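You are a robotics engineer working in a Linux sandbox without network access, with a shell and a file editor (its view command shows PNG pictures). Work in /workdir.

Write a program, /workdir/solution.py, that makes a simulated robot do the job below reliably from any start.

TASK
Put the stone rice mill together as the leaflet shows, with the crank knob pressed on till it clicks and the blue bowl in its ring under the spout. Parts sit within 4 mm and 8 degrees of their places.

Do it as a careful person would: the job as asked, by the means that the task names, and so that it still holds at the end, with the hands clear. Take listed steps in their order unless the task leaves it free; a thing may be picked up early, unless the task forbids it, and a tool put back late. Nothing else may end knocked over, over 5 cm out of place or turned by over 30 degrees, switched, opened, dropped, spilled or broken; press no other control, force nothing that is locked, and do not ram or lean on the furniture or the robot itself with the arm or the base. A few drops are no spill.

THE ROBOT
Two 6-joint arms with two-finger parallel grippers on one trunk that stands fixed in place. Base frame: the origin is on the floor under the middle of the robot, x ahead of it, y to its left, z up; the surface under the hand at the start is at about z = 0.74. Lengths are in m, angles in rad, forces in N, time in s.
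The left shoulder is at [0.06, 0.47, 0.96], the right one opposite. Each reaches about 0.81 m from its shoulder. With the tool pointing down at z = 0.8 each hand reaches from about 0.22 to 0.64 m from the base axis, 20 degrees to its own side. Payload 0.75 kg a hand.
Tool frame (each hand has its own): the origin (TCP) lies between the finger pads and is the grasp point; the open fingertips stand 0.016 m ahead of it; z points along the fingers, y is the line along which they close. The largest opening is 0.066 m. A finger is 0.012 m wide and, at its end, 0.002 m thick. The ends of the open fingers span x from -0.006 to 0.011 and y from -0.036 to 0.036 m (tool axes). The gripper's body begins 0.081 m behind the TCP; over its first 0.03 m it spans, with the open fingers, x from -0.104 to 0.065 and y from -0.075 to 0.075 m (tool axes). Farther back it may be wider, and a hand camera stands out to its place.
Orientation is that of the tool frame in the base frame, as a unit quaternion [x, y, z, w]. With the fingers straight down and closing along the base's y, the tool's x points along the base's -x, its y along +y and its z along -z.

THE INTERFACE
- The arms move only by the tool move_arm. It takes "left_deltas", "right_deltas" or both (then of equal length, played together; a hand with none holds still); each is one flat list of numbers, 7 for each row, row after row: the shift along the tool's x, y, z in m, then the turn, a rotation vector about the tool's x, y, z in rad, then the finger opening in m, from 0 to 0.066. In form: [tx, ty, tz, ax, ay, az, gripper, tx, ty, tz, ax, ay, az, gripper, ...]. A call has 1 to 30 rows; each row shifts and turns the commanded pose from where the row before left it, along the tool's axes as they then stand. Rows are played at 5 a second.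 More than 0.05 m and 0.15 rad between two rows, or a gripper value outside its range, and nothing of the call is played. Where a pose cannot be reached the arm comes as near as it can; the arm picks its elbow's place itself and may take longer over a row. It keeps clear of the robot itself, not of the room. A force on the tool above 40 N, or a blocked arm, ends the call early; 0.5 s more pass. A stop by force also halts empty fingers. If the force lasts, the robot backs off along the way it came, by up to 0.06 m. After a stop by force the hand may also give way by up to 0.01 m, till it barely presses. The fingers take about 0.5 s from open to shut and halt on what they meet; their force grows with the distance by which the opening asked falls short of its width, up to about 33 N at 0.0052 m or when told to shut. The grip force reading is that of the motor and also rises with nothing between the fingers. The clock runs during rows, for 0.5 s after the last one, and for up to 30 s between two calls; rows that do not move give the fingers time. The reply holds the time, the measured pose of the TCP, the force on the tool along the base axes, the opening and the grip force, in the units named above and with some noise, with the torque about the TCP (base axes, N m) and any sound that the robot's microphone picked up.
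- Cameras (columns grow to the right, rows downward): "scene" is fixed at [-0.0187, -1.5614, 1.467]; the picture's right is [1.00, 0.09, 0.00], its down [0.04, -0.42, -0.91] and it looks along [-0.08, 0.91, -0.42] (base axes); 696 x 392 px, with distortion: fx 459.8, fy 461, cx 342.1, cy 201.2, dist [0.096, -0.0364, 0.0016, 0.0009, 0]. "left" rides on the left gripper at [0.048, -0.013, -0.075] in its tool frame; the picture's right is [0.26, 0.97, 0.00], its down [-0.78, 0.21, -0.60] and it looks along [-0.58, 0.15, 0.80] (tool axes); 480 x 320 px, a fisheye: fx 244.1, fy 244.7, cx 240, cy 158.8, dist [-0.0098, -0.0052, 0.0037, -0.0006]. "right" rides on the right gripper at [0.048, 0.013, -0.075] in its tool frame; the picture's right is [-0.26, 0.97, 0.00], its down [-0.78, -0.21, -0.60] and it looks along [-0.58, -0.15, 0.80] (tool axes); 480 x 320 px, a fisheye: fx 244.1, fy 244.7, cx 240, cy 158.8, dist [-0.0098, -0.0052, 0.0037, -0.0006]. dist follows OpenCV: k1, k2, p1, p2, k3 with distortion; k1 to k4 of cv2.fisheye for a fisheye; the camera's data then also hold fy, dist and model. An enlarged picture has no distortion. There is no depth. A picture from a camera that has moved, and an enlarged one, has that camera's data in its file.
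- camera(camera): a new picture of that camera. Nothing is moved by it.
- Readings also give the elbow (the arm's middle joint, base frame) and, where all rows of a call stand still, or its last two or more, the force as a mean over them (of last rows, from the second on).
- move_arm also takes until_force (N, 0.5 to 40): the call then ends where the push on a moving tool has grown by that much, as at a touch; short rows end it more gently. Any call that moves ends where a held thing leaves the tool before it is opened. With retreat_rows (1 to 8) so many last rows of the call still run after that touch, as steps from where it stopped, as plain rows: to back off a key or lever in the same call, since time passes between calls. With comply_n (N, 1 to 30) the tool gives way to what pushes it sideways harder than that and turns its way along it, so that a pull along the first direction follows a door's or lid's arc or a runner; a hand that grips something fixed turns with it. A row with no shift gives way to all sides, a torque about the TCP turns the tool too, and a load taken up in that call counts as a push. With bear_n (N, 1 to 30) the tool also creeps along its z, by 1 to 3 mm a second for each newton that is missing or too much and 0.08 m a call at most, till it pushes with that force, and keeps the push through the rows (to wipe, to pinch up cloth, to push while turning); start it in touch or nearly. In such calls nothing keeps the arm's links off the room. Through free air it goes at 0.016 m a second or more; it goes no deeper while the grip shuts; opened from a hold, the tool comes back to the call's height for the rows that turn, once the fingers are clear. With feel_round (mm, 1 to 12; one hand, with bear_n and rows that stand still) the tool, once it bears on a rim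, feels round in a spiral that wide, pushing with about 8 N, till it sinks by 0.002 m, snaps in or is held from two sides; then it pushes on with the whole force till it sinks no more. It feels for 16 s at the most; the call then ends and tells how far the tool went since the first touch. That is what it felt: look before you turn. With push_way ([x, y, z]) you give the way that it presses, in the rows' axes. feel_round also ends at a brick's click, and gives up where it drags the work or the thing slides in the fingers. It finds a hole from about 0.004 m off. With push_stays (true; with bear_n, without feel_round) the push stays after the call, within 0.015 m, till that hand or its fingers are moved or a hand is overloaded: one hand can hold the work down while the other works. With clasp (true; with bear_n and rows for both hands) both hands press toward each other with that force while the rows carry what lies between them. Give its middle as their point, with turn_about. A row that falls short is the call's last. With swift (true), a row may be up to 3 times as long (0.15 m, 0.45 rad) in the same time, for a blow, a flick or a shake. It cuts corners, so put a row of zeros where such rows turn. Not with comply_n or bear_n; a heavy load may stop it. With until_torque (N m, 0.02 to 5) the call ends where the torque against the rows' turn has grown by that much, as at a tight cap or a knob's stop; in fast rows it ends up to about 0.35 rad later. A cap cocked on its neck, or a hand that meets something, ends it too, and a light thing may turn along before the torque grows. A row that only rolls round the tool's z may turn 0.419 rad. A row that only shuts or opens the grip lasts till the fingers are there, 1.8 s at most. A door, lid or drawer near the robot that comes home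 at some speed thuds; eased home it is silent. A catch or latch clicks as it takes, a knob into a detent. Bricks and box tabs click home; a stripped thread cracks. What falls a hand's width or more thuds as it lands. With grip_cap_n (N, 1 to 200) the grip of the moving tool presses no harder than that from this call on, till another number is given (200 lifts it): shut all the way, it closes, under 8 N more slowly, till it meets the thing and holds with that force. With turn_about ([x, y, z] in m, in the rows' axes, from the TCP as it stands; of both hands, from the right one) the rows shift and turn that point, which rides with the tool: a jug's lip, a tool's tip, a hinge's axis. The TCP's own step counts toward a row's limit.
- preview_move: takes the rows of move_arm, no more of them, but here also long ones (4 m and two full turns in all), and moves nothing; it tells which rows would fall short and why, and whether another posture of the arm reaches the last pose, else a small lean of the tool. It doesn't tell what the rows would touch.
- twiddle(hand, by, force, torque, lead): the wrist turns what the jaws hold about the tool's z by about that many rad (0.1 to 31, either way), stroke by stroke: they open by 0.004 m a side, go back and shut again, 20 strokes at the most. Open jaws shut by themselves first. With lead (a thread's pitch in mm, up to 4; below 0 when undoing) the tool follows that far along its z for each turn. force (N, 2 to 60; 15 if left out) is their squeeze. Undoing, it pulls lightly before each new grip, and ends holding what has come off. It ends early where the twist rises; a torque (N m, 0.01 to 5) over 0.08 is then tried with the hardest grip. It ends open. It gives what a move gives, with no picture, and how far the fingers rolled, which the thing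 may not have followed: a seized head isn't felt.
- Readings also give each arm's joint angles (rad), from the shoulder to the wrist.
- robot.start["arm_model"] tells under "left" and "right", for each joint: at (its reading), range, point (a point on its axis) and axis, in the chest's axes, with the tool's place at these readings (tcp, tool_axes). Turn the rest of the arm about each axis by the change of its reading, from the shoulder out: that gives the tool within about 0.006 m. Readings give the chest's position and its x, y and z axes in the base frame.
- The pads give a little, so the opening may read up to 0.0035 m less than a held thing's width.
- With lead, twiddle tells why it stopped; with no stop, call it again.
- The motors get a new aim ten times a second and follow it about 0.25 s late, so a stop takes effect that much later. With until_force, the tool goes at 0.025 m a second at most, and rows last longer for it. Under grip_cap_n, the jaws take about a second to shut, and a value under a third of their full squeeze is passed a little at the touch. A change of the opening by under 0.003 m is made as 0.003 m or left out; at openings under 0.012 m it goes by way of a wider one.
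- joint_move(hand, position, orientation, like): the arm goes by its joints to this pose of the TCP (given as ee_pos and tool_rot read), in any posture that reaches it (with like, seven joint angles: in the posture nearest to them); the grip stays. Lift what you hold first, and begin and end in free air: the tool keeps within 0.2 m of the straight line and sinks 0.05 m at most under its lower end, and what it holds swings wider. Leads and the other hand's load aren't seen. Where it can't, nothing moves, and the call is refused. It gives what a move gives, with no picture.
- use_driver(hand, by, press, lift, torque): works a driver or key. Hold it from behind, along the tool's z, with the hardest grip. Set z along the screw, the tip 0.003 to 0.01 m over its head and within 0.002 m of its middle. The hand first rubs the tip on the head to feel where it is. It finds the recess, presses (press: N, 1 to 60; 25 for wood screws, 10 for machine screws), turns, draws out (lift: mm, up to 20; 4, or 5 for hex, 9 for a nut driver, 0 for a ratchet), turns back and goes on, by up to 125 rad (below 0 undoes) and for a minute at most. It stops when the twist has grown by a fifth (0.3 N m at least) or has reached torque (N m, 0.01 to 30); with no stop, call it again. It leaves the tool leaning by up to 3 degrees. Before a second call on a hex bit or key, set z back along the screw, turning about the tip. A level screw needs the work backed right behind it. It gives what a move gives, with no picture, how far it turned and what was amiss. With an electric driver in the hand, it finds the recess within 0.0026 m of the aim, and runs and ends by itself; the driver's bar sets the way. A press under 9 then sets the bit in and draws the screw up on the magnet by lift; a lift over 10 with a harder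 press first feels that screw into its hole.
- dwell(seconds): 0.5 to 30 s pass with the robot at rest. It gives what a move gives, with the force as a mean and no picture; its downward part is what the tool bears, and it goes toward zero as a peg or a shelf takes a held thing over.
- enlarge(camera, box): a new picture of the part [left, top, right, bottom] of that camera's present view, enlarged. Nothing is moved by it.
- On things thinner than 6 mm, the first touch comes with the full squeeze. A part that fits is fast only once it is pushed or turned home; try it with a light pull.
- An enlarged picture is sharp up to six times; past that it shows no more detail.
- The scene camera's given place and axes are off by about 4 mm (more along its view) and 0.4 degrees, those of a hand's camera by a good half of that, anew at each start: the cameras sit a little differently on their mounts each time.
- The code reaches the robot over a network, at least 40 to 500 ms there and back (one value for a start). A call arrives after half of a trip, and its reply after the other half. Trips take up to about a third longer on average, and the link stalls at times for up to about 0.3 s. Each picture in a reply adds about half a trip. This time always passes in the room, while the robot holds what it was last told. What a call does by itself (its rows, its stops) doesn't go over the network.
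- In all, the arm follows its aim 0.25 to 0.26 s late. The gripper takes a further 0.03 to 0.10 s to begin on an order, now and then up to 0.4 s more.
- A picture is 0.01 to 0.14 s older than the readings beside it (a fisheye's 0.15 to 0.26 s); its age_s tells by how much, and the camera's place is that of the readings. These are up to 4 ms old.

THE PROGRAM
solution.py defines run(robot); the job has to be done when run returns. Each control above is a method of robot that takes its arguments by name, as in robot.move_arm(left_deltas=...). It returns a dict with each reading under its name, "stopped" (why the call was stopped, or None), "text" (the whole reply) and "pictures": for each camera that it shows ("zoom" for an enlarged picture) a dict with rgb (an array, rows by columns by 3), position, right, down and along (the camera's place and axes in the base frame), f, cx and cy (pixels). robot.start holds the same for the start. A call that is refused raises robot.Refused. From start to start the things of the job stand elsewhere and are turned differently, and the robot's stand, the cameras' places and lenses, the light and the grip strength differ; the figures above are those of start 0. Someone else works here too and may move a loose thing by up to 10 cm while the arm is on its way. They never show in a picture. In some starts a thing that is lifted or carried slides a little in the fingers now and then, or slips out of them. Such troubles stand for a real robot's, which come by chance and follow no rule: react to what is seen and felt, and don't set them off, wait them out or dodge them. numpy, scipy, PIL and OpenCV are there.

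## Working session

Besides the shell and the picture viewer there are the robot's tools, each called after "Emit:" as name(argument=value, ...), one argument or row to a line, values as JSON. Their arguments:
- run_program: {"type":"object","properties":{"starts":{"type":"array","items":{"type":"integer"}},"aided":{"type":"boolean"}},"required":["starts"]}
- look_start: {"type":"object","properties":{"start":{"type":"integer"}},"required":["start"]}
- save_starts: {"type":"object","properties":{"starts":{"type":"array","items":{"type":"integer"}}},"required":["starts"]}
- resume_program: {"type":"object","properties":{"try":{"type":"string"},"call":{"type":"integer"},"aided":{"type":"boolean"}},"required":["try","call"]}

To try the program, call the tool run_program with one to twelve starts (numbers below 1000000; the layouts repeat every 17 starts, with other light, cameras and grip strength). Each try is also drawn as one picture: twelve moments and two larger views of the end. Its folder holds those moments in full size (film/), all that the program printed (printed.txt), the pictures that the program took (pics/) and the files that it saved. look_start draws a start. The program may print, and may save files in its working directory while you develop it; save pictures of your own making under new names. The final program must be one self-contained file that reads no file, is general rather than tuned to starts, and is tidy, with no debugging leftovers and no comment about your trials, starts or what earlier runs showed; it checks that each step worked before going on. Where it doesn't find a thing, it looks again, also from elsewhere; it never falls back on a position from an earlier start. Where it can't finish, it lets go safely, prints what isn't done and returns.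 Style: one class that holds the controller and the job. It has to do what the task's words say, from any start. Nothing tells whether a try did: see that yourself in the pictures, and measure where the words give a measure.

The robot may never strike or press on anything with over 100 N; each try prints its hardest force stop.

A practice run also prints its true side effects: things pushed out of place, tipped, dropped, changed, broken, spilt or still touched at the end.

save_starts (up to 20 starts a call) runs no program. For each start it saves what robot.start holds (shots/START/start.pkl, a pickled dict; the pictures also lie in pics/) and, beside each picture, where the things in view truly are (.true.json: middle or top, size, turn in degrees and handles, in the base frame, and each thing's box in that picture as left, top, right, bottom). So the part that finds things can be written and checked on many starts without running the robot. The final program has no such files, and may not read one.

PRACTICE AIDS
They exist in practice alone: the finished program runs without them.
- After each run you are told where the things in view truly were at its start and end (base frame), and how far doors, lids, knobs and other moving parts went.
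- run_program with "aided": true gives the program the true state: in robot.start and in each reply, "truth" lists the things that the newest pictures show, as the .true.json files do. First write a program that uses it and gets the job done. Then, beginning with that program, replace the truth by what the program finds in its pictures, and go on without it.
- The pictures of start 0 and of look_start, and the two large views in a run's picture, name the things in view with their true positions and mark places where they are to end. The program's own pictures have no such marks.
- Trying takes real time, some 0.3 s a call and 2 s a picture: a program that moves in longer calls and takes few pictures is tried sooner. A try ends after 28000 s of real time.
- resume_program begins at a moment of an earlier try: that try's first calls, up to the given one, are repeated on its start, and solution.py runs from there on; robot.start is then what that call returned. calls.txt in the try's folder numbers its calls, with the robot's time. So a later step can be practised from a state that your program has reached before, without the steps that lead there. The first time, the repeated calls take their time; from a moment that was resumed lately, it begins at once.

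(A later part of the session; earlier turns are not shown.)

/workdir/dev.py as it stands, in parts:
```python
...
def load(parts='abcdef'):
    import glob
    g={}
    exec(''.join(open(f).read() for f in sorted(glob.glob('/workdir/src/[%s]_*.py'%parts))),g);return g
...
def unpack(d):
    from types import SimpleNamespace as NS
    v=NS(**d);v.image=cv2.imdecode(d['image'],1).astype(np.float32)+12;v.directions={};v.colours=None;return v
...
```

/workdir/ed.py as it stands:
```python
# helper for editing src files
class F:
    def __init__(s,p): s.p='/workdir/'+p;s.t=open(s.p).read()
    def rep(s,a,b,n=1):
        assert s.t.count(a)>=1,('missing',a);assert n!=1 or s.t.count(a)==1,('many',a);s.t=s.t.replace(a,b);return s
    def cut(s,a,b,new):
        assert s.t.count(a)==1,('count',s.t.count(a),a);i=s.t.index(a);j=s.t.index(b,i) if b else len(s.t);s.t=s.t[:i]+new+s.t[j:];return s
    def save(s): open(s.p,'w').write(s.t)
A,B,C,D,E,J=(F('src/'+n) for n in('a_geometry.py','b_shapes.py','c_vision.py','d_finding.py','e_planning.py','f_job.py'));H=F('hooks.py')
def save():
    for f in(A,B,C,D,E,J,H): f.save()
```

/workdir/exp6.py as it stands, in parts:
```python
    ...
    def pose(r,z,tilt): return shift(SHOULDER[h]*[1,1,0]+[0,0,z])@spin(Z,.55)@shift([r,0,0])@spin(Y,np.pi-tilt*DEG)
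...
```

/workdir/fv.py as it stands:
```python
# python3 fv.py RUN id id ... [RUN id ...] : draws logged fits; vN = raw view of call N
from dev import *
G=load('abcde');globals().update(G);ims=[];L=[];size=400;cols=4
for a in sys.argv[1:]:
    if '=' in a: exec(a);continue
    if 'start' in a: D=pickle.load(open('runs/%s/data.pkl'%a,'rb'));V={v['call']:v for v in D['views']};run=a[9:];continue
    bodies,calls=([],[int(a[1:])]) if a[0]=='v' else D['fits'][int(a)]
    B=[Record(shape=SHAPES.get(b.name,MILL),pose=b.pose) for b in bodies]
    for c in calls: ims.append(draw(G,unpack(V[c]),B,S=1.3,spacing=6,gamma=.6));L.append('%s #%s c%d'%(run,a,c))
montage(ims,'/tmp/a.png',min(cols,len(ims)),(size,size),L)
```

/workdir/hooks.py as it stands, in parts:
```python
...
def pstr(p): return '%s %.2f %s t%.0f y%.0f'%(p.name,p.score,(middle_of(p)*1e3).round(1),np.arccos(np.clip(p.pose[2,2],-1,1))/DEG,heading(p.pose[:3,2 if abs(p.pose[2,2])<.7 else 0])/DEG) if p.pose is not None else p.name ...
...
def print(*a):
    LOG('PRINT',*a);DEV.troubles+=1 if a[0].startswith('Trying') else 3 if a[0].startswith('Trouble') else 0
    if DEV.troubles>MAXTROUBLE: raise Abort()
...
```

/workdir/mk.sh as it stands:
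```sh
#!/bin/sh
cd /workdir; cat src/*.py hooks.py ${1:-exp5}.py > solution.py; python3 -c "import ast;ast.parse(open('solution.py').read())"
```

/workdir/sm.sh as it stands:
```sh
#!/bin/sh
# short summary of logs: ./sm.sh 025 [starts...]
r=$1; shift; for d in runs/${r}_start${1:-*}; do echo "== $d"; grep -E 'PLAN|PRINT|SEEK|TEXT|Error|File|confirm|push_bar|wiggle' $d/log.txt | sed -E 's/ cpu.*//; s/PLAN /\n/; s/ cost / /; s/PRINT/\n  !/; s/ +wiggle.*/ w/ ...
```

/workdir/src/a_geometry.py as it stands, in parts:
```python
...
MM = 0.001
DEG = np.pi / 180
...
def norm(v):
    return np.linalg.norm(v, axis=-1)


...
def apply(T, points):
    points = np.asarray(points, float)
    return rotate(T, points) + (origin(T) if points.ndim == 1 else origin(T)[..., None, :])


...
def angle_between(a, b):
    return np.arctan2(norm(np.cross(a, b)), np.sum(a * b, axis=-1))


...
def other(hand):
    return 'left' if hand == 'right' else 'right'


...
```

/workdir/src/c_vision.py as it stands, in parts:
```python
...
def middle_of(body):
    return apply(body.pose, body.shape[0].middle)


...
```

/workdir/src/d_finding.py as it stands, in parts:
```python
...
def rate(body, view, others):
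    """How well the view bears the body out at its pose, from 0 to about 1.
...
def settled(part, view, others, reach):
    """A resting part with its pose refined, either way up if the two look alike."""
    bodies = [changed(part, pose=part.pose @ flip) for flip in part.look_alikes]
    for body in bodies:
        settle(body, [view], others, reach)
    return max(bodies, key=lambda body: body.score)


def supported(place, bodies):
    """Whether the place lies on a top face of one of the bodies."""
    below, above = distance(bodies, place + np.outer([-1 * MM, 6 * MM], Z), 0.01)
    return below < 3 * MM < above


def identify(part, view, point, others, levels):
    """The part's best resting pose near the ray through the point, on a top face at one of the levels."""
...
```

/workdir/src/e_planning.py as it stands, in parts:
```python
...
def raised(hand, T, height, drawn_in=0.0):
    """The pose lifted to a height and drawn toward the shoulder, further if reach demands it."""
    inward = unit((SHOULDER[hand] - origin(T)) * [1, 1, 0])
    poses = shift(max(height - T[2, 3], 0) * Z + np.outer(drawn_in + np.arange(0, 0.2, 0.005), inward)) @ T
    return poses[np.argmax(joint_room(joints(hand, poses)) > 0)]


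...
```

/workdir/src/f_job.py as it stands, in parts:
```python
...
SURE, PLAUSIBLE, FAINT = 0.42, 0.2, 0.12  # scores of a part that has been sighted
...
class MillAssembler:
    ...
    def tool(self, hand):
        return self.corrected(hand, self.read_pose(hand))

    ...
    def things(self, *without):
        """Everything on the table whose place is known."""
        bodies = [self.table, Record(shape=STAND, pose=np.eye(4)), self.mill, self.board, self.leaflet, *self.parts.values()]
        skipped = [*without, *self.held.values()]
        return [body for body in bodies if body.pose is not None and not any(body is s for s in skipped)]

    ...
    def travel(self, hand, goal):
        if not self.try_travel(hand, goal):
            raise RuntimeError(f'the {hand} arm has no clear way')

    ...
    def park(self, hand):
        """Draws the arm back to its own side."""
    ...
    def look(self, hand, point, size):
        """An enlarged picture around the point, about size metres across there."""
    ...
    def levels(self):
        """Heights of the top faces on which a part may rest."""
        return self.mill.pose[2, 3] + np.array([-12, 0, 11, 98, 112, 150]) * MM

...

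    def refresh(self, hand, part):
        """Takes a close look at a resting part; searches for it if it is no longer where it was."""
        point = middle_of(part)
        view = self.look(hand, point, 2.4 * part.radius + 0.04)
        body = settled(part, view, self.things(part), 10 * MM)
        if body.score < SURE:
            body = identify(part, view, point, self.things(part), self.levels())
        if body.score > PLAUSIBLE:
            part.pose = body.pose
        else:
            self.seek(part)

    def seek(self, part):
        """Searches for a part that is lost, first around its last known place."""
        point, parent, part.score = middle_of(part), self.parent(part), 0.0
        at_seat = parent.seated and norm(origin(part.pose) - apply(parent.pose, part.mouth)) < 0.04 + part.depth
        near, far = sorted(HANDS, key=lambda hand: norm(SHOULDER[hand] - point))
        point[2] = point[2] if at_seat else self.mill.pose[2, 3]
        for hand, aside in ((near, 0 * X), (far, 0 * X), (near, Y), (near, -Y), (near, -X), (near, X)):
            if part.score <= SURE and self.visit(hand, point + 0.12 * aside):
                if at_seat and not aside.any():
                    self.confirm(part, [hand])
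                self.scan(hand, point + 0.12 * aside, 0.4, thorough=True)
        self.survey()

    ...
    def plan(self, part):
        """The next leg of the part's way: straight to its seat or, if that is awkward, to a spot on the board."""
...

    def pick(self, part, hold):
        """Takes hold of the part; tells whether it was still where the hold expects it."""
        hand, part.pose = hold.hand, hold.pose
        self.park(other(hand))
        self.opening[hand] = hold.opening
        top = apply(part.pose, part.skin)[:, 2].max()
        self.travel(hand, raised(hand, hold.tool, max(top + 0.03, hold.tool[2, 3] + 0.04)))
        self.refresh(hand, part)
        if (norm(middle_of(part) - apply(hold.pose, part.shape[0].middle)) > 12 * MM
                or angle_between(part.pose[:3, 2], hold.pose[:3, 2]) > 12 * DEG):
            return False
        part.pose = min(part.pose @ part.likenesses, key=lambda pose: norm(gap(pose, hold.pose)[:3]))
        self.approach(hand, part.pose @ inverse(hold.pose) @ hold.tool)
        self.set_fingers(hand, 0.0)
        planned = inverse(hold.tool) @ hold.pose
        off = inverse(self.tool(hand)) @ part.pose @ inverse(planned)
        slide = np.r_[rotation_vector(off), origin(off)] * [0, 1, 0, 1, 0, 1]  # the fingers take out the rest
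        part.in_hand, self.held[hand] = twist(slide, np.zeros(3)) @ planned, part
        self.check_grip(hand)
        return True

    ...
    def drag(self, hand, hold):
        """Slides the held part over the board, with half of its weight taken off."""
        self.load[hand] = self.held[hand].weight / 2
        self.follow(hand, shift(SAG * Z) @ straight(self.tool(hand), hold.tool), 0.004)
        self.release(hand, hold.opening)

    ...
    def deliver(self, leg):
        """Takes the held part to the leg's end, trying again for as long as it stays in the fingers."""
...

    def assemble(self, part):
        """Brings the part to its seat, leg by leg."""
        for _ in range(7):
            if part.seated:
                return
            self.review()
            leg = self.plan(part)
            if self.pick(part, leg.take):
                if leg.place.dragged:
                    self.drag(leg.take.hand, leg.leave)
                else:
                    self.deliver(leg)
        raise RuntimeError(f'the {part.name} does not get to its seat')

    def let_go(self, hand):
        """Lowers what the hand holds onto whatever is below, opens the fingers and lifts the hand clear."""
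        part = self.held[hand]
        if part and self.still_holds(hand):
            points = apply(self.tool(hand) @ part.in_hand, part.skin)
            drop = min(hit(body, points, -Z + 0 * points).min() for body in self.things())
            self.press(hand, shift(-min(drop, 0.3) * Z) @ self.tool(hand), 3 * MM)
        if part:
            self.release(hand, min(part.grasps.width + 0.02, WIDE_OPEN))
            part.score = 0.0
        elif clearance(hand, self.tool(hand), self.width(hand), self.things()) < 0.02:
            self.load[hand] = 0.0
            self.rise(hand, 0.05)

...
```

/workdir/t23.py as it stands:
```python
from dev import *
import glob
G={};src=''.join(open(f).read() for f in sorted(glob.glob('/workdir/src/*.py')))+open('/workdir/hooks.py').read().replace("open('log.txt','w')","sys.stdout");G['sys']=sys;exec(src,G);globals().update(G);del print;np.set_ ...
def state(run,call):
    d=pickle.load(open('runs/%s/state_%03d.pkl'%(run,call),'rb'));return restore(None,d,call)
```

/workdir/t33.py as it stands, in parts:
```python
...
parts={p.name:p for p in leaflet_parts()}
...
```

```bash
cd /workdir && export OMP_NUM_THREADS=1 && cat > e1.py <<'E'
from ed import *
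J.cut("    def refresh(self, hand, part):","    def seek(self",'''    def refresh(self, hand, part):
        """Takes a close look at a resting part; tells whether it was seen."""
        point, others = middle_of(part), self.things(part)
        view = self.look(hand, point, 2.4 * part.radius + 0.04)
        body = settled(part, view, others, 10 * MM)
        if body.score < SURE:
            body = max(body, identify(part, view, point, others, self.levels()), key=lambda body: body.score)
        if body.score > PLAUSIBLE:
            part.pose = body.pose
        return body.score > PLAUSIBLE

''')
J.cut("    def pick(self, part, hold):","        part.pose = min(part.pose @ part.likenesses",'''    def hover(self, part, hold):
        """Brings the open hand over the hold and looks at the part from there; tells whether it was seen."""
        self.park(other(hold.hand))
        self.opening[hold.hand] = hold.opening
        top = apply(part.pose, part.skin)[:, 2].max()
        self.travel(hold.hand, raised(hold.hand, hold.tool, max(top + 0.03, hold.tool[2, 3] + 0.04)))
        return self.refresh(hold.hand, part)

    def pick(self, part, hold):
        """Takes hold of the part; tells whether it was still where the hold expects it."""
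        hand, part.pose = hold.hand, hold.pose
        if not self.hover(part, hold):
            self.seek(part)
            if rests_at(part, hold.pose):
                self.hover(part, hold)
        if not rests_at(part, hold.pose):
            return False
''')
D.rep('''def supported(place, bodies):''','''def rests_at(part, pose):
    """Whether the part is near enough to the pose for a hold that was planned there."""
    return (norm(middle_of(part) - apply(pose, part.shape[0].middle)) < 12 * MM
            and angle_between(part.pose[:3, 2], pose[:3, 2]) < 12 * DEG)


def supported(place, bodies):''')
save()
E
python3 e1.py; sed -n '/def hover/,/def check_grip/p' src/f_job.py
```

```text
    def hover(self, part, hold):
        """Brings the open hand over the hold and looks at the part from there; tells whether it was seen."""
        self.park(other(hold.hand))
        self.opening[hold.hand] = hold.opening
        top = apply(part.pose, part.skin)[:, 2].max()
        self.travel(hold.hand, raised(hold.hand, hold.tool, max(top + 0.03, hold.tool[2, 3] + 0.04)))
        return self.refresh(hold.hand, part)

    def pick(self, part, hold):
        """Takes hold of the part; tells whether it was still where the hold expects it."""
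        hand, part.pose = hold.hand, hold.pose
        if not self.hover(part, hold):
            self.seek(part)
            if rests_at(part, hold.pose):
                self.hover(part, hold)
        if not rests_at(part, hold.pose):
            return False
        part.pose = min(part.pose @ part.likenesses, key=lambda pose: norm(gap(pose, hold.pose)[:3]))
        self.approach(hand, part.pose @ inverse(hold.pose) @ hold.tool)
        self.set_fingers(hand, 0.0)
        planned = inverse(hold.tool) @ hold.pose
        off = inverse(self.tool(hand)) @ part.pose @ inverse(planned)
        slide = np.r_[rotation_vector(off), origin(off)] * [0, 1, 0, 1, 0, 1]  # the fingers take out the rest
        part.in_hand, self.held[hand] = twist(slide, np.zeros(3)) @ planned, part
        self.check_grip(hand)
        return True

    def check_grip(self, hand):
```

```bash
cd /workdir && export OMP_NUM_THREADS=1 && cat > e1.py <<'E'
from ed import *
J.cut("    def assemble(self, part):","    def let_go(self",'''    def carry(self, part):
        """Takes the part one leg farther on its way, unless it turns out to have been moved."""
        leg = self.plan(part)
        if self.pick(part, leg.take):
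            if leg.place.dragged:
                self.drag(leg.take.hand, leg.leave)
            else:
                self.deliver(leg)

    def assemble(self, part):
        """Brings the part to its seat, leg by leg."""
        for _ in range(7):
            for step in (self.review, partial(self.carry, part)):
                if not part.seated:
                    step()
        if not part.seated:
            raise RuntimeError(f'the {part.name} does not get to its seat')

''')
save()
E
python3 e1.py; ./mk.sh; cat sq.sh
```

```text
#!/bin/sh
# only the noteworthy lines
for d in runs/$1_start*; do echo "== ${d#*start}: legs $(grep -c PLAN $d/log.txt) wiggles $(grep -c wiggle $d/log.txt) pushes $(grep -c push_bar $d/log.txt) knob $(grep '  bear' $d/log.txt | tail -1 | awk '{print $3,$NF}') pokes $(sed -n '/PLAN knob/,$p' $d/log.txt | grep -c poke) bowl $(grep 'confirm.*bowl' $d/log.txt | tail -1 | sed 's/.*\[/[/')"; grep -E 'PRINT|SEEK|TEXT|Error|STOP' $d/log.txt | grep -v -E 'heard: snap|is put together' | sed -E 's/\(the readings.*//; s/; the commanded.*//' | cut -c1-150 | head -14; done
```

Emit:
run_program(
  starts=[188,189,190,191,193,194,196,198,200,201,202,203],
)

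```text
start 188: the program ran to its end; ended at 945 s after 713 calls; force stops 0; side effects: none; picture: runs/046_start188/film.png
truly, at the start (base frame, m): mill base middle [0.487, -0.098, 0.808], turned -91.0 degrees; pivot peg middle [0.289, -0.532, 0.748], turned -174.0 degrees; bronze bush middle [0.455, -0.376, 0.761], turned -82.0 degrees; top stone middle [0.498, 0.247, 0.782], turned 74.0 degrees; crank pin middle [0.268, -0.451, 0.797], turned 9.0 degrees; crank grip middle [0.38, 0.11, 0.779], turned 147.0 degrees; rice hopper middle [0.605, -0.324, 0.785], turned 81.0 degrees; small blue bowl middle [0.309, -0.052, 0.773], turned -179.0 degrees; crank knob middle [0.358, 0.279, 0.762], turned -154.0 degrees; mill board middle [0.448, -0.07, 0.753], turned -91.0 degrees
truly, at the end (base frame, m): mill base middle [0.488, -0.098, 0.808], turned -91.0 degrees; pivot peg middle [0.489, -0.041, 0.863], turned -170.0 degrees; bronze bush middle [0.49, -0.041, 0.873], turned -138.0 degrees; top stone middle [0.492, -0.024, 0.894], turned 87.0 degrees; crank pin middle [0.495, 0.041, 0.949], turned -37.0 degrees; crank grip middle [0.495, 0.04, 0.956], turned -110.0 degrees; rice hopper middle [0.452, -0.04, 0.921], turned 109.0 degrees; small blue bowl middle [0.487, -0.21, 0.785], turned -179.0 degrees; crank knob middle [0.495, 0.041, 0.996], turned 72.0 degrees

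start 189: the program ran to its end; ended at 994 s after 764 calls; force stops 0; side effects: none; picture: runs/046_start189/film.png
truly, at the start (base frame, m): mill base middle [0.525, 0.074, 0.808], turned -164.0 degrees; pivot peg middle [0.561, -0.366, 0.748], turned 178.0 degrees; bronze bush middle [0.478, -0.249, 0.761], turned -91.0 degrees; top stone middle [0.657, 0.38, 0.782], turned 62.0 degrees; crank pin middle [0.363, -0.3, 0.785], turned -140.0 degrees; crank grip middle [0.497, 0.267, 0.779], turned -14.0 degrees; rice hopper middle [0.698, -0.18, 0.785], turned -126.0 degrees; small blue bowl middle [0.396, -0.168, 0.774], turned -104.0 degrees; crank knob middle [0.49, 0.457, 0.762], turned -13.0 degrees; mill board middle [0.551, 0.078, 0.753], turned -90.0 degrees
truly, at the end (base frame, m): mill base middle [0.525, 0.074, 0.808], turned -164.0 degrees; bronze bush middle [0.58, 0.09, 0.873], turned -44.0 degrees; top stone middle [0.597, 0.094, 0.894], turned 16.0 degrees; crank pin middle [0.66, 0.112, 0.949], turned -109.0 degrees; crank grip middle [0.661, 0.113, 0.956], turned 62.0 degrees; rice hopper middle [0.57, 0.126, 0.921], turned -82.0 degrees; small blue bowl middle [0.417, 0.043, 0.785], turned -98.0 degrees; crank knob middle [0.66, 0.112, 0.996], turned 63.0 degrees

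start 190: the program ran to its end; ended at 1051 s after 934 calls; force stops 0; side effects: none; picture: runs/046_start190/film.png
truly, at the start (base frame, m): mill base middle [0.534, -0.09, 0.808], turned -92.0 degrees; pivot peg middle [0.491, -0.275, 0.775], turned -26.0 degrees; bronze bush middle [0.401, -0.401, 0.761], turned -110.0 degrees; top stone middle [0.499, 0.164, 0.782], turned -11.0 degrees; crank pin middle [0.429, -0.294, 0.797], turned -77.0 degrees; crank grip middle [0.351, 0.154, 0.779], turned 26.0 degrees; rice hopper middle [0.578, -0.344, 0.785], turned -124.0 degrees; small blue bowl middle [0.343, -0.172, 0.773], turned -121.0 degrees; crank knob middle [0.332, 0.227, 0.762], turned -29.0 degrees; mill board middle [0.495, -0.061, 0.753], turned -92.0 degrees
truly, at the end (base frame, m): mill base middle [0.535, -0.089, 0.808], turned -92.0 degrees; pivot peg middle [0.538, -0.031, 0.864], turned 54.0 degrees; bronze bush middle [0.538, -0.031, 0.873], turned 25.0 degrees; top stone middle [0.54, -0.014, 0.894], turned 88.0 degrees; crank pin middle [0.542, 0.052, 0.949], turned -37.0 degrees; crank grip middle [0.543, 0.052, 0.956], turned -99.0 degrees; rice hopper middle [0.501, -0.03, 0.921], turned -96.0 degrees; small blue bowl middle [0.53, -0.2, 0.785], turned -136.0 degrees; crank knob middle [0.542, 0.052, 0.996], turned -153.0 degrees

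start 191: the program ran to its end; ended at 1120 s after 886 calls; force stops 0; side effects: none; picture: runs/046_start191/film.png
truly, at the start (base frame, m): mill base middle [0.491, 0.075, 0.808], turned -91.0 degrees; pivot peg middle [0.366, -0.223, 0.775], turned 30.0 degrees; bronze bush middle [0.3, -0.254, 0.761], turned 115.0 degrees; top stone middle [0.546, 0.342, 0.782], turned -83.0 degrees; crank pin middle [0.376, -0.279, 0.797], turned 21.0 degrees; crank grip middle [0.322, 0.176, 0.779], turned 125.0 degrees; rice hopper middle [0.659, -0.24, 0.761], turned 86.0 degrees; small blue bowl middle [0.323, -0.001, 0.773], turned 96.0 degrees; crank knob middle [0.303, 0.113, 0.762], turned -76.0 degrees; mill board middle [0.452, 0.103, 0.753], turned -91.0 degrees
truly, at the end (base frame, m): mill base middle [0.492, 0.075, 0.808], turned -91.0 degrees; pivot peg middle [0.493, 0.132, 0.863], turned 38.0 degrees; bronze bush middle [0.493, 0.132, 0.873], turned 157.0 degrees; top stone middle [0.494, 0.15, 0.894], turned 89.0 degrees; crank pin middle [0.495, 0.215, 0.949], turned 80.0 degrees; crank grip middle [0.495, 0.214, 0.956], turned 140.0 degrees; rice hopper middle [0.454, 0.133, 0.921], turned 156.0 degrees; small blue bowl middle [0.492, -0.037, 0.785], turned 89.0 degrees; crank knob middle [0.495, 0.215, 0.996], turned -41.0 degrees; purple puto pack middle [0.446, -0.585, 0.762], turned 3.0 degrees

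start 193: the program ran to its end; ended at 1194 s after 794 calls; force stops 0; side effects: none; picture: runs/046_start193/film.png
truly, at the start (base frame, m): mill base middle [0.533, 0.054, 0.808], turned -89.0 degrees; pivot peg middle [0.349, 0.104, 0.775], turned 2.0 degrees; bronze bush middle [0.543, -0.186, 0.761], turned 163.0 degrees; top stone middle [0.562, 0.378, 0.782], turned -98.0 degrees; crank pin middle [0.417, -0.325, 0.797], turned -3.0 degrees; crank grip middle [0.423, 0.376, 0.779], turned 95.0 degrees; rice hopper middle [0.692, -0.184, 0.773], turned 109.0 degrees; small blue bowl middle [0.337, 0.005, 0.773], turned -2.0 degrees; crank knob middle [0.429, 0.435, 0.762], turned -15.0 degrees; mill board middle [0.492, 0.08, 0.753], turned -89.0 degrees
truly, at the end (base frame, m): mill base middle [0.533, 0.053, 0.808], turned -89.0 degrees; pivot peg middle [0.532, 0.111, 0.863], turned 4.0 degrees; bronze bush middle [0.532, 0.112, 0.873], turned -166.0 degrees; top stone middle [0.533, 0.129, 0.894], turned 90.0 degrees; crank pin middle [0.533, 0.194, 0.949], turned 52.0 degrees; crank grip middle [0.533, 0.194, 0.956], turned 35.0 degrees; rice hopper middle [0.494, 0.113, 0.921], turned 143.0 degrees; small blue bowl middle [0.538, -0.058, 0.785], turned 1.0 degrees; crank knob middle [0.533, 0.194, 0.996], turned -87.0 degrees; purple puto pack middle [0.496, -0.635, 0.762], turned 3.0 degrees

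start 194: the program ran to its end; ended at 1276 s after 860 calls; force stops 0; side effects: none; picture: runs/046_start194/film.png
truly, at the start (base frame, m): mill base middle [0.586, 0.006, 0.808], turned -93.0 degrees; pivot peg middle [0.389, -0.24, 0.775], turned -138.0 degrees; bronze bush middle [0.588, -0.386, 0.761], turned -54.0 degrees; top stone middle [0.638, 0.265, 0.782], turned 167.0 degrees; crank pin middle [0.422, -0.387, 0.785], turned 12.0 degrees; crank grip middle [0.46, 0.185, 0.779], turned 20.0 degrees; rice hopper middle [0.663, -0.26, 0.785], turned -167.0 degrees; small blue bowl middle [0.393, -0.101, 0.773], turned 146.0 degrees; mill board middle [0.548, 0.036, 0.753], turned -93.0 degrees
truly, at the end (base frame, m): mill base middle [0.587, 0.006, 0.808], turned -93.0 degrees; pivot peg middle [0.59, 0.063, 0.863], turned -127.0 degrees; top stone middle [0.591, 0.081, 0.894], turned 88.0 degrees; crank pin middle [0.593, 0.146, 0.949], turned 114.0 degrees; crank grip middle [0.594, 0.146, 0.956], turned 109.0 degrees; rice hopper middle [0.551, 0.064, 0.921], turned -124.0 degrees; small blue bowl middle [0.581, -0.106, 0.785], turned 97.0 degrees; crank knob middle [0.593, 0.146, 0.996], turned -3.0 degrees

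start 196: the program ran to its end; ended at 934 s after 758 calls; force stops 0; side effects: none; picture: runs/046_start196/film.png
truly, at the start (base frame, m): mill base middle [0.559, 0.139, 0.808], turned -3.0 degrees; pivot peg middle [0.39, -0.274, 0.748], turned -1.0 degrees; bronze bush middle [0.399, -0.123, 0.761], turned 27.0 degrees; top stone middle [0.543, 0.427, 0.782], turned 165.0 degrees; crank pin middle [0.586, -0.233, 0.797], turned -7.0 degrees; crank grip middle [0.398, 0.361, 0.779], turned 179.0 degrees; rice hopper middle [0.633, -0.141, 0.785], turned -35.0 degrees; small blue bowl middle [0.315, -0.118, 0.773], turned 2.0 degrees; crank knob middle [0.316, 0.256, 0.762], turned -169.0 degrees; mill board middle [0.484, 0.181, 0.753], turned -89.0 degrees
truly, at the end (base frame, m): mill base middle [0.56, 0.139, 0.808], turned -3.0 degrees; pivot peg middle [0.502, 0.141, 0.863], turned -157.0 degrees; bronze bush middle [0.502, 0.141, 0.873], turned 146.0 degrees; top stone middle [0.484, 0.142, 0.894], turned 178.0 degrees; crank grip middle [0.418, 0.144, 0.956], turned 147.0 degrees; rice hopper middle [0.501, 0.103, 0.921], turned -25.0 degrees; small blue bowl middle [0.671, 0.133, 0.785], turned 40.0 degrees; crank knob middle [0.418, 0.145, 0.996], turned 174.0 degrees; purple puto pack middle [0.496, -0.535, 0.762], turned 3.0 degrees; mill board middle [0.484, 0.181, 0.753], turned -89.0 degrees

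start 198: the program ran to its end; ended at 596 s after 418 calls; force stops 5, the hardest at 40 N; side effects: mill runner is still touched; mill runner does not stay where it was left; picture: runs/046_start198/film.png
truly, at the start (base frame, m): mill base middle [0.492, -0.187, 0.808], turned -88.0 degrees; pivot peg middle [0.244, -0.352, 0.748], turned -76.0 degrees; bronze bush middle [0.493, -0.471, 0.761], turned 15.0 degrees; top stone middle [0.483, 0.109, 0.782], turned -70.0 degrees; crank pin middle [0.395, -0.49, 0.797], turned -46.0 degrees; crank grip middle [0.318, 0.107, 0.779], turned 85.0 degrees; rice hopper middle [0.658, -0.275, 0.773], turned -97.0 degrees; small blue bowl middle [0.475, -0.569, 0.773], turned -4.0 degrees; crank knob middle [0.286, 0.24, 0.762], turned 22.0 degrees; mill board middle [0.452, -0.16, 0.753], turned -88.0 degrees
truly, at the end (base frame, m): mill base middle [0.493, -0.187, 0.808], turned -88.0 degrees; pivot peg middle [0.491, -0.129, 0.863], turned 103.0 degrees; bronze bush middle [0.492, -0.129, 0.873], turned 46.0 degrees; top stone middle [0.308, -0.035, 0.824], turned 138.0 degrees; crank pin middle [0.395, -0.49, 0.797], turned -46.0 degrees; crank grip middle [0.318, 0.107, 0.779], turned 85.0 degrees; rice hopper middle [0.658, -0.275, 0.773], turned -97.0 degrees; small blue bowl middle [0.476, -0.569, 0.773], turned -4.0 degrees; crank knob middle [0.286, 0.24, 0.762], turned 22.0 degrees; mill board middle [0.452, -0.16, 0.753], turned -88.0 degrees

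start 200: the program ran to its end; ended at 1032 s after 849 calls; force stops 0; side effects: none; picture: runs/046_start200/film.png
truly, at the start (base frame, m): mill base middle [0.541, 0.001, 0.808], turned -90.0 degrees; pivot peg middle [0.377, -0.421, 0.748], turned -175.0 degrees; bronze bush middle [0.46, -0.361, 0.761], turned 28.0 degrees; top stone middle [0.507, 0.321, 0.782], turned -76.0 degrees; crank pin middle [0.469, -0.293, 0.797], turned 65.0 degrees; crank grip middle [0.406, 0.192, 0.779], turned -109.0 degrees; rice hopper middle [0.701, -0.304, 0.773], turned -114.0 degrees; small blue bowl middle [0.324, 0.05, 0.773], turned -146.0 degrees; crank knob middle [0.328, 0.38, 0.762], turned -33.0 degrees; mill board middle [0.501, 0.028, 0.753], turned -90.0 degrees
truly, at the end (base frame, m): mill base middle [0.541, 0.0, 0.808], turned -90.0 degrees; pivot peg middle [0.542, 0.058, 0.864], turned -124.0 degrees; bronze bush middle [0.543, 0.058, 0.873], turned 45.0 degrees; top stone middle [0.544, 0.075, 0.894], turned 90.0 degrees; crank pin middle [0.544, 0.14, 0.949], turned 112.0 degrees; crank grip middle [0.545, 0.14, 0.956], turned -2.0 degrees; rice hopper middle [0.505, 0.058, 0.921], turned -98.0 degrees; small blue bowl middle [0.542, -0.11, 0.785], turned 180.0 degrees; crank knob middle [0.544, 0.14, 0.996], turned 73.0 degrees

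start 201: the program ran to its end; ended at 1051 s after 830 calls; force stops 0; side effects: none; picture: runs/046_start201/film.png
truly, at the start (base frame, m): mill base middle [0.591, 0.001, 0.808], turned -90.0 degrees; pivot peg middle [0.395, -0.364, 0.775], turned -23.0 degrees; bronze bush middle [0.391, -0.126, 0.761], turned 107.0 degrees; top stone middle [0.612, 0.316, 0.782], turned -75.0 degrees; crank pin middle [0.568, -0.23, 0.797], turned 180.0 degrees; crank grip middle [0.488, 0.213, 0.779], turned 42.0 degrees; rice hopper middle [0.729, -0.29, 0.785], turned -84.0 degrees; small blue bowl middle [0.393, -0.022, 0.773], turned 131.0 degrees; crank knob middle [0.46, 0.341, 0.762], turned 100.0 degrees; mill board middle [0.551, 0.028, 0.753], turned -90.0 degrees
truly, at the end (base frame, m): mill base middle [0.592, 0.0, 0.808], turned -90.0 degrees; pivot peg middle [0.592, 0.058, 0.863], turned -124.0 degrees; bronze bush middle [0.593, 0.057, 0.873], turned 104.0 degrees; top stone middle [0.594, 0.074, 0.894], turned 91.0 degrees; crank grip middle [0.592, 0.139, 0.956], turned 133.0 degrees; rice hopper middle [0.556, 0.057, 0.921], turned -69.0 degrees; small blue bowl middle [0.59, -0.111, 0.785], turned 89.0 degrees; crank knob middle [0.592, 0.14, 0.996], turned -139.0 degrees

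start 202: the program ran to its end; ended at 1192 s after 797 calls; force stops 0; side effects: none; picture: runs/046_start202/film.png
truly, at the start (base frame, m): mill base middle [0.496, 0.222, 0.808], turned -89.0 degrees; pivot peg middle [0.294, -0.199, 0.748], turned -179.0 degrees; bronze bush middle [0.353, -0.058, 0.761], turned 178.0 degrees; top stone middle [0.538, 0.52, 0.782], turned -128.0 degrees; crank pin middle [0.295, 0.072, 0.797], turned 132.0 degrees; crank grip middle [0.391, 0.505, 0.779], turned 57.0 degrees; rice hopper middle [0.578, 0.005, 0.785], turned 31.0 degrees; small blue bowl middle [0.325, 0.195, 0.773], turned 67.0 degrees; crank knob middle [0.236, 0.298, 0.75], turned -32.0 degrees; mill board middle [0.456, 0.248, 0.753], turned -89.0 degrees
truly, at the end (base frame, m): mill base middle [0.496, 0.222, 0.808], turned -88.0 degrees; pivot peg middle [0.494, 0.279, 0.864], turned 12.0 degrees; bronze bush middle [0.494, 0.279, 0.873], turned -103.0 degrees; top stone middle [0.492, 0.296, 0.894], turned 92.0 degrees; crank pin middle [0.489, 0.361, 0.949], turned 179.0 degrees; crank grip middle [0.489, 0.361, 0.956], turned 45.0 degrees; rice hopper middle [0.454, 0.277, 0.921], turned 47.0 degrees; small blue bowl middle [0.501, 0.11, 0.785], turned 78.0 degrees; crank knob middle [0.489, 0.361, 0.996], turned -160.0 degrees; purple puto pack middle [0.446, -0.485, 0.762], turned 3.0 degrees; mill board middle [0.456, 0.248, 0.753], turned -89.0 degrees

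start 203: the program ran to its end; ended at 974 s after 839 calls; force stops 0; side effects: none; picture: runs/046_start203/film.png
truly, at the start (base frame, m): mill base middle [0.546, -0.073, 0.808], turned -89.0 degrees; pivot peg middle [0.538, -0.348, 0.775], turned 172.0 degrees; bronze bush middle [0.492, -0.304, 0.761], turned -12.0 degrees; top stone middle [0.566, 0.245, 0.782], turned -28.0 degrees; crank pin middle [0.366, -0.412, 0.797], turned -8.0 degrees; crank grip middle [0.417, 0.216, 0.779], turned 101.0 degrees; rice hopper middle [0.715, -0.294, 0.773], turned 26.0 degrees; small blue bowl middle [0.371, -0.274, 0.773], turned 16.0 degrees; crank knob middle [0.403, 0.332, 0.762], turned 54.0 degrees; mill board middle [0.506, -0.046, 0.753], turned -89.0 degrees
truly, at the end (base frame, m): mill base middle [0.548, -0.073, 0.808], turned -89.0 degrees; pivot peg middle [0.547, -0.015, 0.865], turned 102.0 degrees; bronze bush middle [0.548, -0.015, 0.873], turned -130.0 degrees; top stone middle [0.548, 0.003, 0.894], turned 92.0 degrees; crank pin middle [0.545, 0.068, 0.949], turned 36.0 degrees; crank grip middle [0.546, 0.068, 0.956], turned -137.0 degrees; rice hopper middle [0.51, -0.016, 0.921], turned 58.0 degrees; small blue bowl middle [0.551, -0.186, 0.785], turned 32.0 degrees; crank knob middle [0.545, 0.068, 0.996], turned 145.0 degrees
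```

```bash
cd /workdir && ./sq.sh 046 | cut -c1-200; ./sm.sh 046 198 | cut -c1-200
```

```text
== 188: legs 8 wiggles 3 pushes 1 knob -8 True pokes 0 bowl [ 1.2  0.1 -0.1] True
PRINT Trying again: the bush did not go in.
== 189: legs 12 wiggles 3 pushes 0 knob -8 True pokes 0 bowl [-0.5  0.5 -0.2] True
== 190: legs 11 wiggles 1 pushes 5 knob -8 True pokes 0 bowl [ 0.1  1.1 -0.3] True
  SEEK bush [ 0.41 -0.4   0.76]
== 191: legs 12 wiggles 1 pushes 0 knob -9 True pokes 1 bowl [ 1.1  1.2 -0.2] True
== 193: legs 11 wiggles 6 pushes 0 knob -7 True pokes 0 bowl [ 1.3  0.8 -0.1] True
== 194: legs 12 wiggles 6 pushes 2 knob -9 True pokes 0 bowl [-0.4  0.3 -0.2] True
== 196: legs 11 wiggles 4 pushes 0 knob -8 True pokes 0 bowl [-1.2 -1.  -0.4] True
== 198: legs 5 wiggles 4 pushes 0 knob  pokes 0 bowl 
  TEXT right hand out of reach, approached as far as the arm can: row 1 (row 1: joint 6 at its end (1 is at the shoulder); short by 0.002 m and 0.122 
  TEXT right hand out of reach, approached as far as the arm can: row 1 (row 1: joint 6 at its end (1 is at the shoulder); short by 0.002 m and 0.122 
  TEXT right hand out of reach, approached as far as the arm can: row 1 (row 1: joint 6 at its end (1 is at the shoulder); short by 0.003 m and 0.105 
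  TEXT right hand out of reach, approached as far as the arm can: row 1 (row 1: joint 6 at its end (1 is at the shoulder); short by 0.004 m and 0.105 
  TEXT right hand out of reach, approached as far as the arm can: row 1 (row 1: joint 6 at its end (1 is at the shoulder); short by 0.004 m and 0.105 
  TEXT right hand out of reach, approached as far as the arm can: row 1 (row 1: joint 6 at its end (1 is at the shoulder); short by 0.004 m and 0.105 
  TEXT right hand out of reach, approached as far as the arm can: row 1 (row 1: joint 6 at its end (1 is at the shoulder); short by 0.005 m and 0.105 
  TEXT right hand out of reach, approached as far as the arm can: row 1 (row 1: joint 6 at its end (1 is at the shoulder); short by 0.006 m and 0.087 
  TEXT right hand out of reach, approached as far as the arm can: row 1 (row 1: joint 6 at its end (1 is at the shoulder); short by 0.006 m and 0.087 
  TEXT right hand out of reach, approached as far as the arm can: row 1 (row 1: joint 6 at its end (1 is at the shoulder); short by 0.006 m and 0.087 
  TEXT right hand out of reach, approached as far as the arm can: row 1 (row 1: joint 6 at its end (1 is at the shoulder); short by 0.007 m and 0.087 
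  TEXT right hand out of reach, approached as far as the arm can: row 1 (row 1: joint 6 at its end (1 is at the shoulder); short by 0.007 m and 0.087 
  TEXT right hand out of reach, approached as far as the arm can: row 10 (row 10: joint 2 at its end (1 is at the shoulder); short by 0.009 m and 0.0 
PRINT Trying again: the right arm fell short of its way.
== 200: legs 13 wiggles 5 pushes 1 knob -8 True pokes 0 bowl [ 0.5  1.7 -0.4] True
  STOP stopped in row 6 (right hand): the held thing left the tool
PRINT Trouble: the right arm was stopped: stopped in row 6 (right hand): the held thing left the tool
  SEEK bush [ 0.47 -0.36  0.8 ]
  STOP stopped in row 6 (left hand): the held thing left the tool
PRINT Trouble: the left arm was stopped: stopped in row 6 (left hand): the held thing left the tool
  SEEK bush [ 0.37 -0.06  0.79]
== 201: legs 10 wiggles 9 pushes 2 knob -8 True pokes 1 bowl [-0.6  1.1 -0.3] True
== 202: legs 11 wiggles 3 pushes 1 knob -10 True pokes 0 bowl [1.2 0.3 0.3] True
== 203: legs 10 wiggles 4 pushes 2 knob -9 True pokes 0 bowl [ 0.7 -1.4 -0.4] True
PRINT Trying again: the left hand met something on its way.
== runs/046_start198
peg right 11.7 4^ [ 0.29 -0.34 0.76] t=234
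peg right 5.5 35^ seat t=299 w w w ok#55 0.89/112 0.76 [ 0.4 -0.4 -0.4] True
bush right 2.0 0 seat t=384 w ok#66 0.84/246 0.81 [-0.5 -0.1 -0.1] True
stone left 4.1 5 [ 0.31 -0.02 0.75] t=450
stone right 2.2 10 seat t=520 right hand out of reach, approached as far as the arm can: row 1 (row 1: joint 6 at its end (1 is at the shoulder); short by 0.002 m and 0.122 rad) right hand out of reac
 ! Trying again: the right arm fell short of its way.
 ! Trying again: the right arm was stopped: stopped in row 5 (right hand): the force on the tool passed its limit at 40 N 
 ! Trying again: the right arm was stopped: stopped in row 4 (right hand): the force on the tool passed its limit at 40 N 
 ! Trying again: the right arm was stopped: stopped in row 4 (right hand): the force on the tool passed its limit at 40 N 
 ! Trying again: the right arm has no clear way.
 ! Trying again: the right arm was stopped: stopped in row 8 (right hand): the force on the tool passed its limit at 40 N 
 ! Trying again: the right arm was stopped: stopped in row 6 (right hand): the force on the tool passed its limit at 40 N 
 ! Trouble: the stone could not be brought to its place.
RuntimeError(f'the {part.name} could not be brought to its place')
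RuntimeError: the stone could not be brought to its place File "solution.py", line 2022, in run File "solution.py", line 1884, in run File "solution.py", line 1866, in persist File "solution.py", line
```

```bash
cd /workdir && n=$(grep -n "STOP" runs/046_start198/log.txt | head -1 | cut -d: -f1); sed -n "$((n-32)),$((n+30))p" runs/046_start198/log.txt | grep -v review# | cut -c1-170
```

```text
  TEXT right hand out of reach, approached as far as the arm can: row 1 (row 1: joint 6 at its end (1 is at the shoulder); short by 0.002 m and 0.122 rad)
    s388 err [-0.2  0.6 -8.6] [  0.1   1.3 -11.1] aim [4.5 1.9 6.3] F [-15.   1.   1.]
  TEXT right hand out of reach, approached as far as the arm can: row 1 (row 1: joint 6 at its end (1 is at the shoulder); short by 0.002 m and 0.122 rad)
    s389 err [-0.1  1.9 -8. ] [ -0.3   1.2 -10.6] aim [4.4 3.7 5.2] F [-19.   0.   1.]
  TEXT right hand out of reach, approached as far as the arm can: row 1 (row 1: joint 6 at its end (1 is at the shoulder); short by 0.003 m and 0.105 rad)
    s390 err [ 0.1  3.4 -8.1] [ -0.7   1.2 -10.1] aim [4.6 6.5 3.7] F [-18.   0.   1.]
  TEXT right hand out of reach, approached as far as the arm can: row 1 (row 1: joint 6 at its end (1 is at the shoulder); short by 0.004 m and 0.105 rad)
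    s391 err [ 0.   4.3 -8. ] [-1.1  1.2 -9.6] aim [4.5 9.8 2.4] F [-7. -1.  2.]
  TEXT right hand out of reach, approached as far as the arm can: row 1 (row 1: joint 6 at its end (1 is at the shoulder); short by 0.004 m and 0.105 rad)
    s392 err [ 0.   4.3 -8. ] [-1.1  1.2 -9.6] aim [ 4.4 12.9  1. ] F [-6.  0.  2.]
  TEXT right hand out of reach, approached as far as the arm can: row 1 (row 1: joint 6 at its end (1 is at the shoulder); short by 0.004 m and 0.105 rad)
    s393 err [-0.1  5.4 -7.7] [-1.5  1.3 -9.1] aim [ 4.1 17.1 -0.2] F [-8. -0.  2.]
  TEXT right hand out of reach, approached as far as the arm can: row 1 (row 1: joint 6 at its end (1 is at the shoulder); short by 0.005 m and 0.105 rad)
    s394 err [ 1.5  6.9 -7.3] [-1.9  0.9 -8.8] aim [ 5.3 22.4 -1.3] F [-15.   2.   1.]
  TEXT right hand out of reach, approached as far as the arm can: row 1 (row 1: joint 6 at its end (1 is at the shoulder); short by 0.006 m and 0.087 rad)
    s395 err [ 1.1  7.3 -7.1] [-2.   1.  -8.8] aim [ 5.5 27.7 -2.6] F [-4.  1.  2.]
  TEXT right hand out of reach, approached as far as the arm can: row 1 (row 1: joint 6 at its end (1 is at the shoulder); short by 0.006 m and 0.087 rad)
    s396 err [ 1.   8.5 -7.2] [-1.9  1.  -8.6] aim [ 5.7 34.1 -4.3] F [3. 1. 3.]
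  TEXT right hand out of reach, approached as far as the arm can: row 1 (row 1: joint 6 at its end (1 is at the shoulder); short by 0.006 m and 0.087 rad)
    s397 err [ 0.9 10.1 -6.7] [-2.3  1.1 -8.1] aim [ 5.6 41.7 -5.4] F [ 4. -1.  3.]
  TEXT right hand out of reach, approached as far as the arm can: row 1 (row 1: joint 6 at its end (1 is at the shoulder); short by 0.007 m and 0.087 rad)
    s398 err [ 2.6 10.1 -4.3] [-2.3  0.8 -8.2] aim [ 7.  48.9 -4.6] F [10.  0.  1.]
  TEXT right hand out of reach, approached as far as the arm can: row 1 (row 1: joint 6 at its end (1 is at the shoulder); short by 0.007 m and 0.087 rad)
    s399 err [ 5.  11.3  0.2] [-2.8  0.7 -7.7] aim [10.2 57.4 -1.7] F [15. -0. -1.]
  approached c399 [-7.5  9.8  0.2]
  fingers 400 0.0 -> 27.4  28N
    rose 14 of 0
 insert 401 10 [ 0.61  0.69  1.    0.17  1.4  -1.26]
  TEXT right hand out of reach, approached as far as the arm can: row 10 (row 10: joint 2 at its end (1 is at the shoulder); short by 0.009 m and 0.0 rad)
  RAISE play the right arm fell short of its way
  load#79 c405 stone 0.61 slid [-7.5  1.4  2.9] [ 0.1 -6.3  1. ] tilt 16.1 cpu 0.9
PRINT Trying again: the right arm fell short of its way.
  STOP stopped in row 5 (right hand): the force on the tool passed its limit at 40 N (the readings are from after the stop); the commanded pose is now the measured one
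  RAISE play the right arm was stopped: stopped in row 5 (right hand): the force on the tool passed its limit at 40 N (the readings are from after the stop); the commande
  load#80 c407 stone 0.68 slid [-1.5  0.3  0.3] [-0.2 -4.4 -0.7] tilt 18.5 cpu 1.0
PRINT Trying again: the right arm was stopped: stopped in row 5 (right hand): the force on the tool passed its limit at 40 N (the readings are from after the stop); the c
  STOP stopped in row 4 (right hand): the force on the tool passed its limit at 40 N (the readings are from after the stop); the commanded pose is now the measured one
  RAISE play the right arm was stopped: stopped in row 4 (right hand): the force on the tool passed its limit at 40 N (the readings are from after the stop); the commande
  load#81 c409 stone 0.65 slid [-1.2  2.5 -0.1] [-2.9 -2.1 -0.2] tilt 16.3 cpu 1.1
PRINT Trying again: the right arm was stopped: stopped in row 4 (right hand): the force on the tool passed its limit at 40 N (the readings are from after the stop); the c
  STOP stopped in row 4 (right hand): the force on the tool passed its limit at 40 N (the readings are from after the stop); the commanded pose is now the measured one
  RAISE play the right arm was stopped: stopped in row 4 (right hand): the force on the tool passed its limit at 40 N (the readings are from after the stop); the commande
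  load#82 c411 stone 0.64 slid [-1.1 -1.4  0.6] [ 1.7 -0.7  0.1] tilt 18.0 cpu 1.0
PRINT Trying again: the right arm was stopped: stopped in row 4 (right hand): the force on the tool passed its limit at 40 N (the readings are from after the stop); the c
    rose 26 of 18
 insert 412 10 [ 0.61  0.69  1.    0.17  1.4  -1.26]
  RAISE travel the right arm has no clear way
  load#83 c413 stone 0.62 slid [-1.  -1.3  0.5] [ 1.5 -1.3  0.2] tilt 18.5 cpu 0.9
PRINT Trying again: the right arm has no clear way.
    rose 43 of 18
 insert 414 10 [ 0.61  0.69  1.    0.17  1.4  -1.26]
  STOP stopped in row 8 (right hand): the force on the tool passed its limit at 40 N (the readings are from after the stop); the commanded pose is now the measured one
  RAISE play the right arm was stopped: stopped in row 8 (right hand): the force on the tool passed its limit at 40 N (the readings are from after the stop); the commande
  load#84 c416 stone 0.64 slid [-0.  -0.1 -0.2] [0.1 0.4 0.1] tilt 24.2 cpu 1.0
PRINT Trying again: the right arm was stopped: stopped in row 8 (right hand): the force on the tool passed its limit at 40 N (the readings are from after the stop); the c
  STOP stopped in row 6 (right hand): the force on the tool passed its limit at 40 N (the readings are from after the stop); the commanded pose is now the measured one
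  RAISE play the right arm was stopped: stopped in row 6 (right hand): the force on the tool passed its limit at 40 N (the readings are from after the stop); the commande
  load#85 c418 stone 0.67 slid [-0.2 -0.  -0.1] [ 0.  -1.2 -0.1] tilt 28.8 cpu 1.0
PRINT Trying again: the right arm was stopped: stopped in row 6 (right hand): the force on the tool passed its limit at 40 N (the readings are from after the stop); the c
PRINT Trouble: the stone could not be brought to its place.
RuntimeError(f'the {part.name} could not be brought to its place')
RuntimeError: the stone could not be brought to its place
```

```bash
cd /workdir && export OMP_NUM_THREADS=1 && n=$(grep -n "PLAN stone right" runs/046_start198/log.txt | head -1 | cut -d: -f1); sed -n "$((n-14)),$((n+14))p" runs/046_start198/log.txt | grep -v review# | cut -c1-190; ls runs/046_start198 | head -20; grep -E "^ *(36[6-9]|37[0-9]|38[0-2])\b" runs/046_start198/calls.txt | cut -c1-200
```

```text
    press
    s350 err [ 1.7  0.4 -1.4] [ 0.1 -0.1 -0. ] aim [ -2.5  -1.2 -12.7] F [-5.  0. -7.]
    s351 err [ 0.7  0.2 -1. ] [0.  0.1 0. ] aim [ -3.4  -1.3 -14.2] F [-6. -0. -6.]
    s352 err [ 0.7  0.2 -0.8] [-0.1  0.  -0.2] aim [ -3.6  -1.1 -16. ] F [-5.  0. -1.]
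    s353 err [ 0.6  0.1 -0.8] [-0.1  0.  -0.2] aim [ -3.7  -1.2 -18. ] F [-6.  1.  2.]
  pressed c353 to 0.8
  fingers 355 50.0 -> 50.0  0N
    rose 35 of 31
SNAP 356 
  fingers 359 66.0 -> 65.9  0N
PLAN stone right cost 2.2 10 seat t=520 cpu 1.7
    identify#77 stone 0.35 [306.4 -20.  771.7] t0 y-120 cpu 2.6
  refresh#78 stone 1.00 [306.4 -20.  771.7] t0 y-120 cpu 3.3
    s368 err [ -3.6   1.3 -34.1] [  -2.3    2.6 -171.7] aim [ 6.  -0.1  7.9] F [-11.   0.   1.]
    s369 err [ -4.3   0.9 -32.6] [  -2.6    4.6 -163.5] aim [ 5.1 -0.4  8.1] F [-13.   1.   0.]
    s370 err [ -3.6   0.7 -31.7] [  -3.1    6.4 -155.1] aim [ 5.4 -0.5  7.7] F [-14.   0.   0.]
    s371 err [ -3.1   1.1 -29.9] [  -3.5    7.5 -146.6] aim [ 5.5 -0.1  8.3] F [-14.   1.   0.]
    s372 err [ -2.5   1.6 -29.2] [  -3.9    8.6 -137.5] aim [5.8 0.5 7.7] F [-15.   1.   0.]
    s373 err [ -2.2   3.1 -27.1] [  -3.8    8.9 -128.9] aim [5.8 2.1 8.5] F [-14.  -0.   1.]
    s374 err [ -2.3   2.8 -26.1] [  -4.     8.9 -120.4] aim [5.4 2.1 8.2] F [-14.   0.   1.]
    s375 err [ -2.2   2.3 -25.1] [  -3.9    8.6 -112.1] aim [5.2 1.8 8. ] F [-15.   1.   0.]
    s376 err [ -1.8   2.3 -23.2] [  -3.5    8.4 -103.7] aim [5.3 2.  8.6] F [-15.  -1.   0.]
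    s377 err [ -1.7   2.3 -22.4] [ -3.2   8.1 -95.2] aim [5.1 2.2 8.3] F [-15.  -1.   0.]
    s378 err [ -1.    2.3 -21.7] [ -2.2   7.1 -86.7] aim [5.5 2.2 7.9] F [-16.  -0.   0.]
    s379 err [ -1.4   1.8 -20.7] [ -1.4   6.6 -78.4] aim [4.8 2.  7.8] F [-16.  -0.   0.]
calls.txt
data.pkl
film
film.png
log.txt
pics
printed.txt
solution.py
state_048.pkl
state_170.pkl
state_244.pkl
state_308.pkl
state_356.pkl
state_418.pkl
366 526.9 s move_arm
367 527.0 s enlarge
368 531.1 s move_arm
369 531.9 s move_arm
370 532.8 s move_arm
371 533.6 s move_arm
372 534.4 s move_arm
373 535.2 s move_arm
374 536.0 s move_arm
375 536.8 s move_arm
376 537.6 s move_arm
377 538.4 s move_arm
378 539.2 s move_arm
379 540.0 s move_arm
380 540.9 s move_arm
381 541.6 s move_arm
382 542.5 s move_arm
```

```bash
cd /workdir && export OMP_NUM_THREADS=1 && cat > t50.py <<'E'
from t23 import *
run='046_start198'
D=pickle.load(open('runs/%s/data.pkl'%run,'rb'));V={v['call']:v for v in D['views']}
m=state(run,356);p=m.parts['stone'];v=unpack(V[367]);v.call=367
print(pstr(p))
b=settled(p,v,m.things(p),10*MM);print('->',pstr(b),b.match,b.seen,rate(b,v,m.things(p)))
b=G['_identify'](p,v,middle_of(p),m.things(p),m.levels());print('->',pstr(b),b.match,b.seen,rate(b,v,m.things(p)))
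E
python3 t50.py; python3 fv.py size=420 cols=3 046_start198 77 v367 79; grep -n "load#\|review#.*stone" runs/046_start198/log.txt | sed -n 12,20p | cut -c1-150
```

```text
stone 1.00 [308.7 -18.9 769.8] t0 y60
-> stone 0.26 [307.9 -17.  770.8] t0 y60 0.6508833021110804 211 0.5424461161016544
-> stone 0.38 [306.3 -20.  771.7] t0 y-120 0.761774609368246 179 0.4896636726477386
360:  load#82 c411 stone 0.64 slid [-1.1 -1.4  0.6] [ 1.7 -0.7  0.1] tilt 18.0 cpu 1.0
365:  load#83 c413 stone 0.62 slid [-1.  -1.3  0.5] [ 1.5 -1.3  0.2] tilt 18.5 cpu 0.9
371:  load#84 c416 stone 0.64 slid [-0.  -0.1 -0.2] [0.1 0.4 0.1] tilt 24.2 cpu 1.0
375:  load#85 c418 stone 0.67 slid [-0.2 -0.  -0.1] [ 0.  -1.2 -0.1] tilt 28.8 cpu 1.0
```

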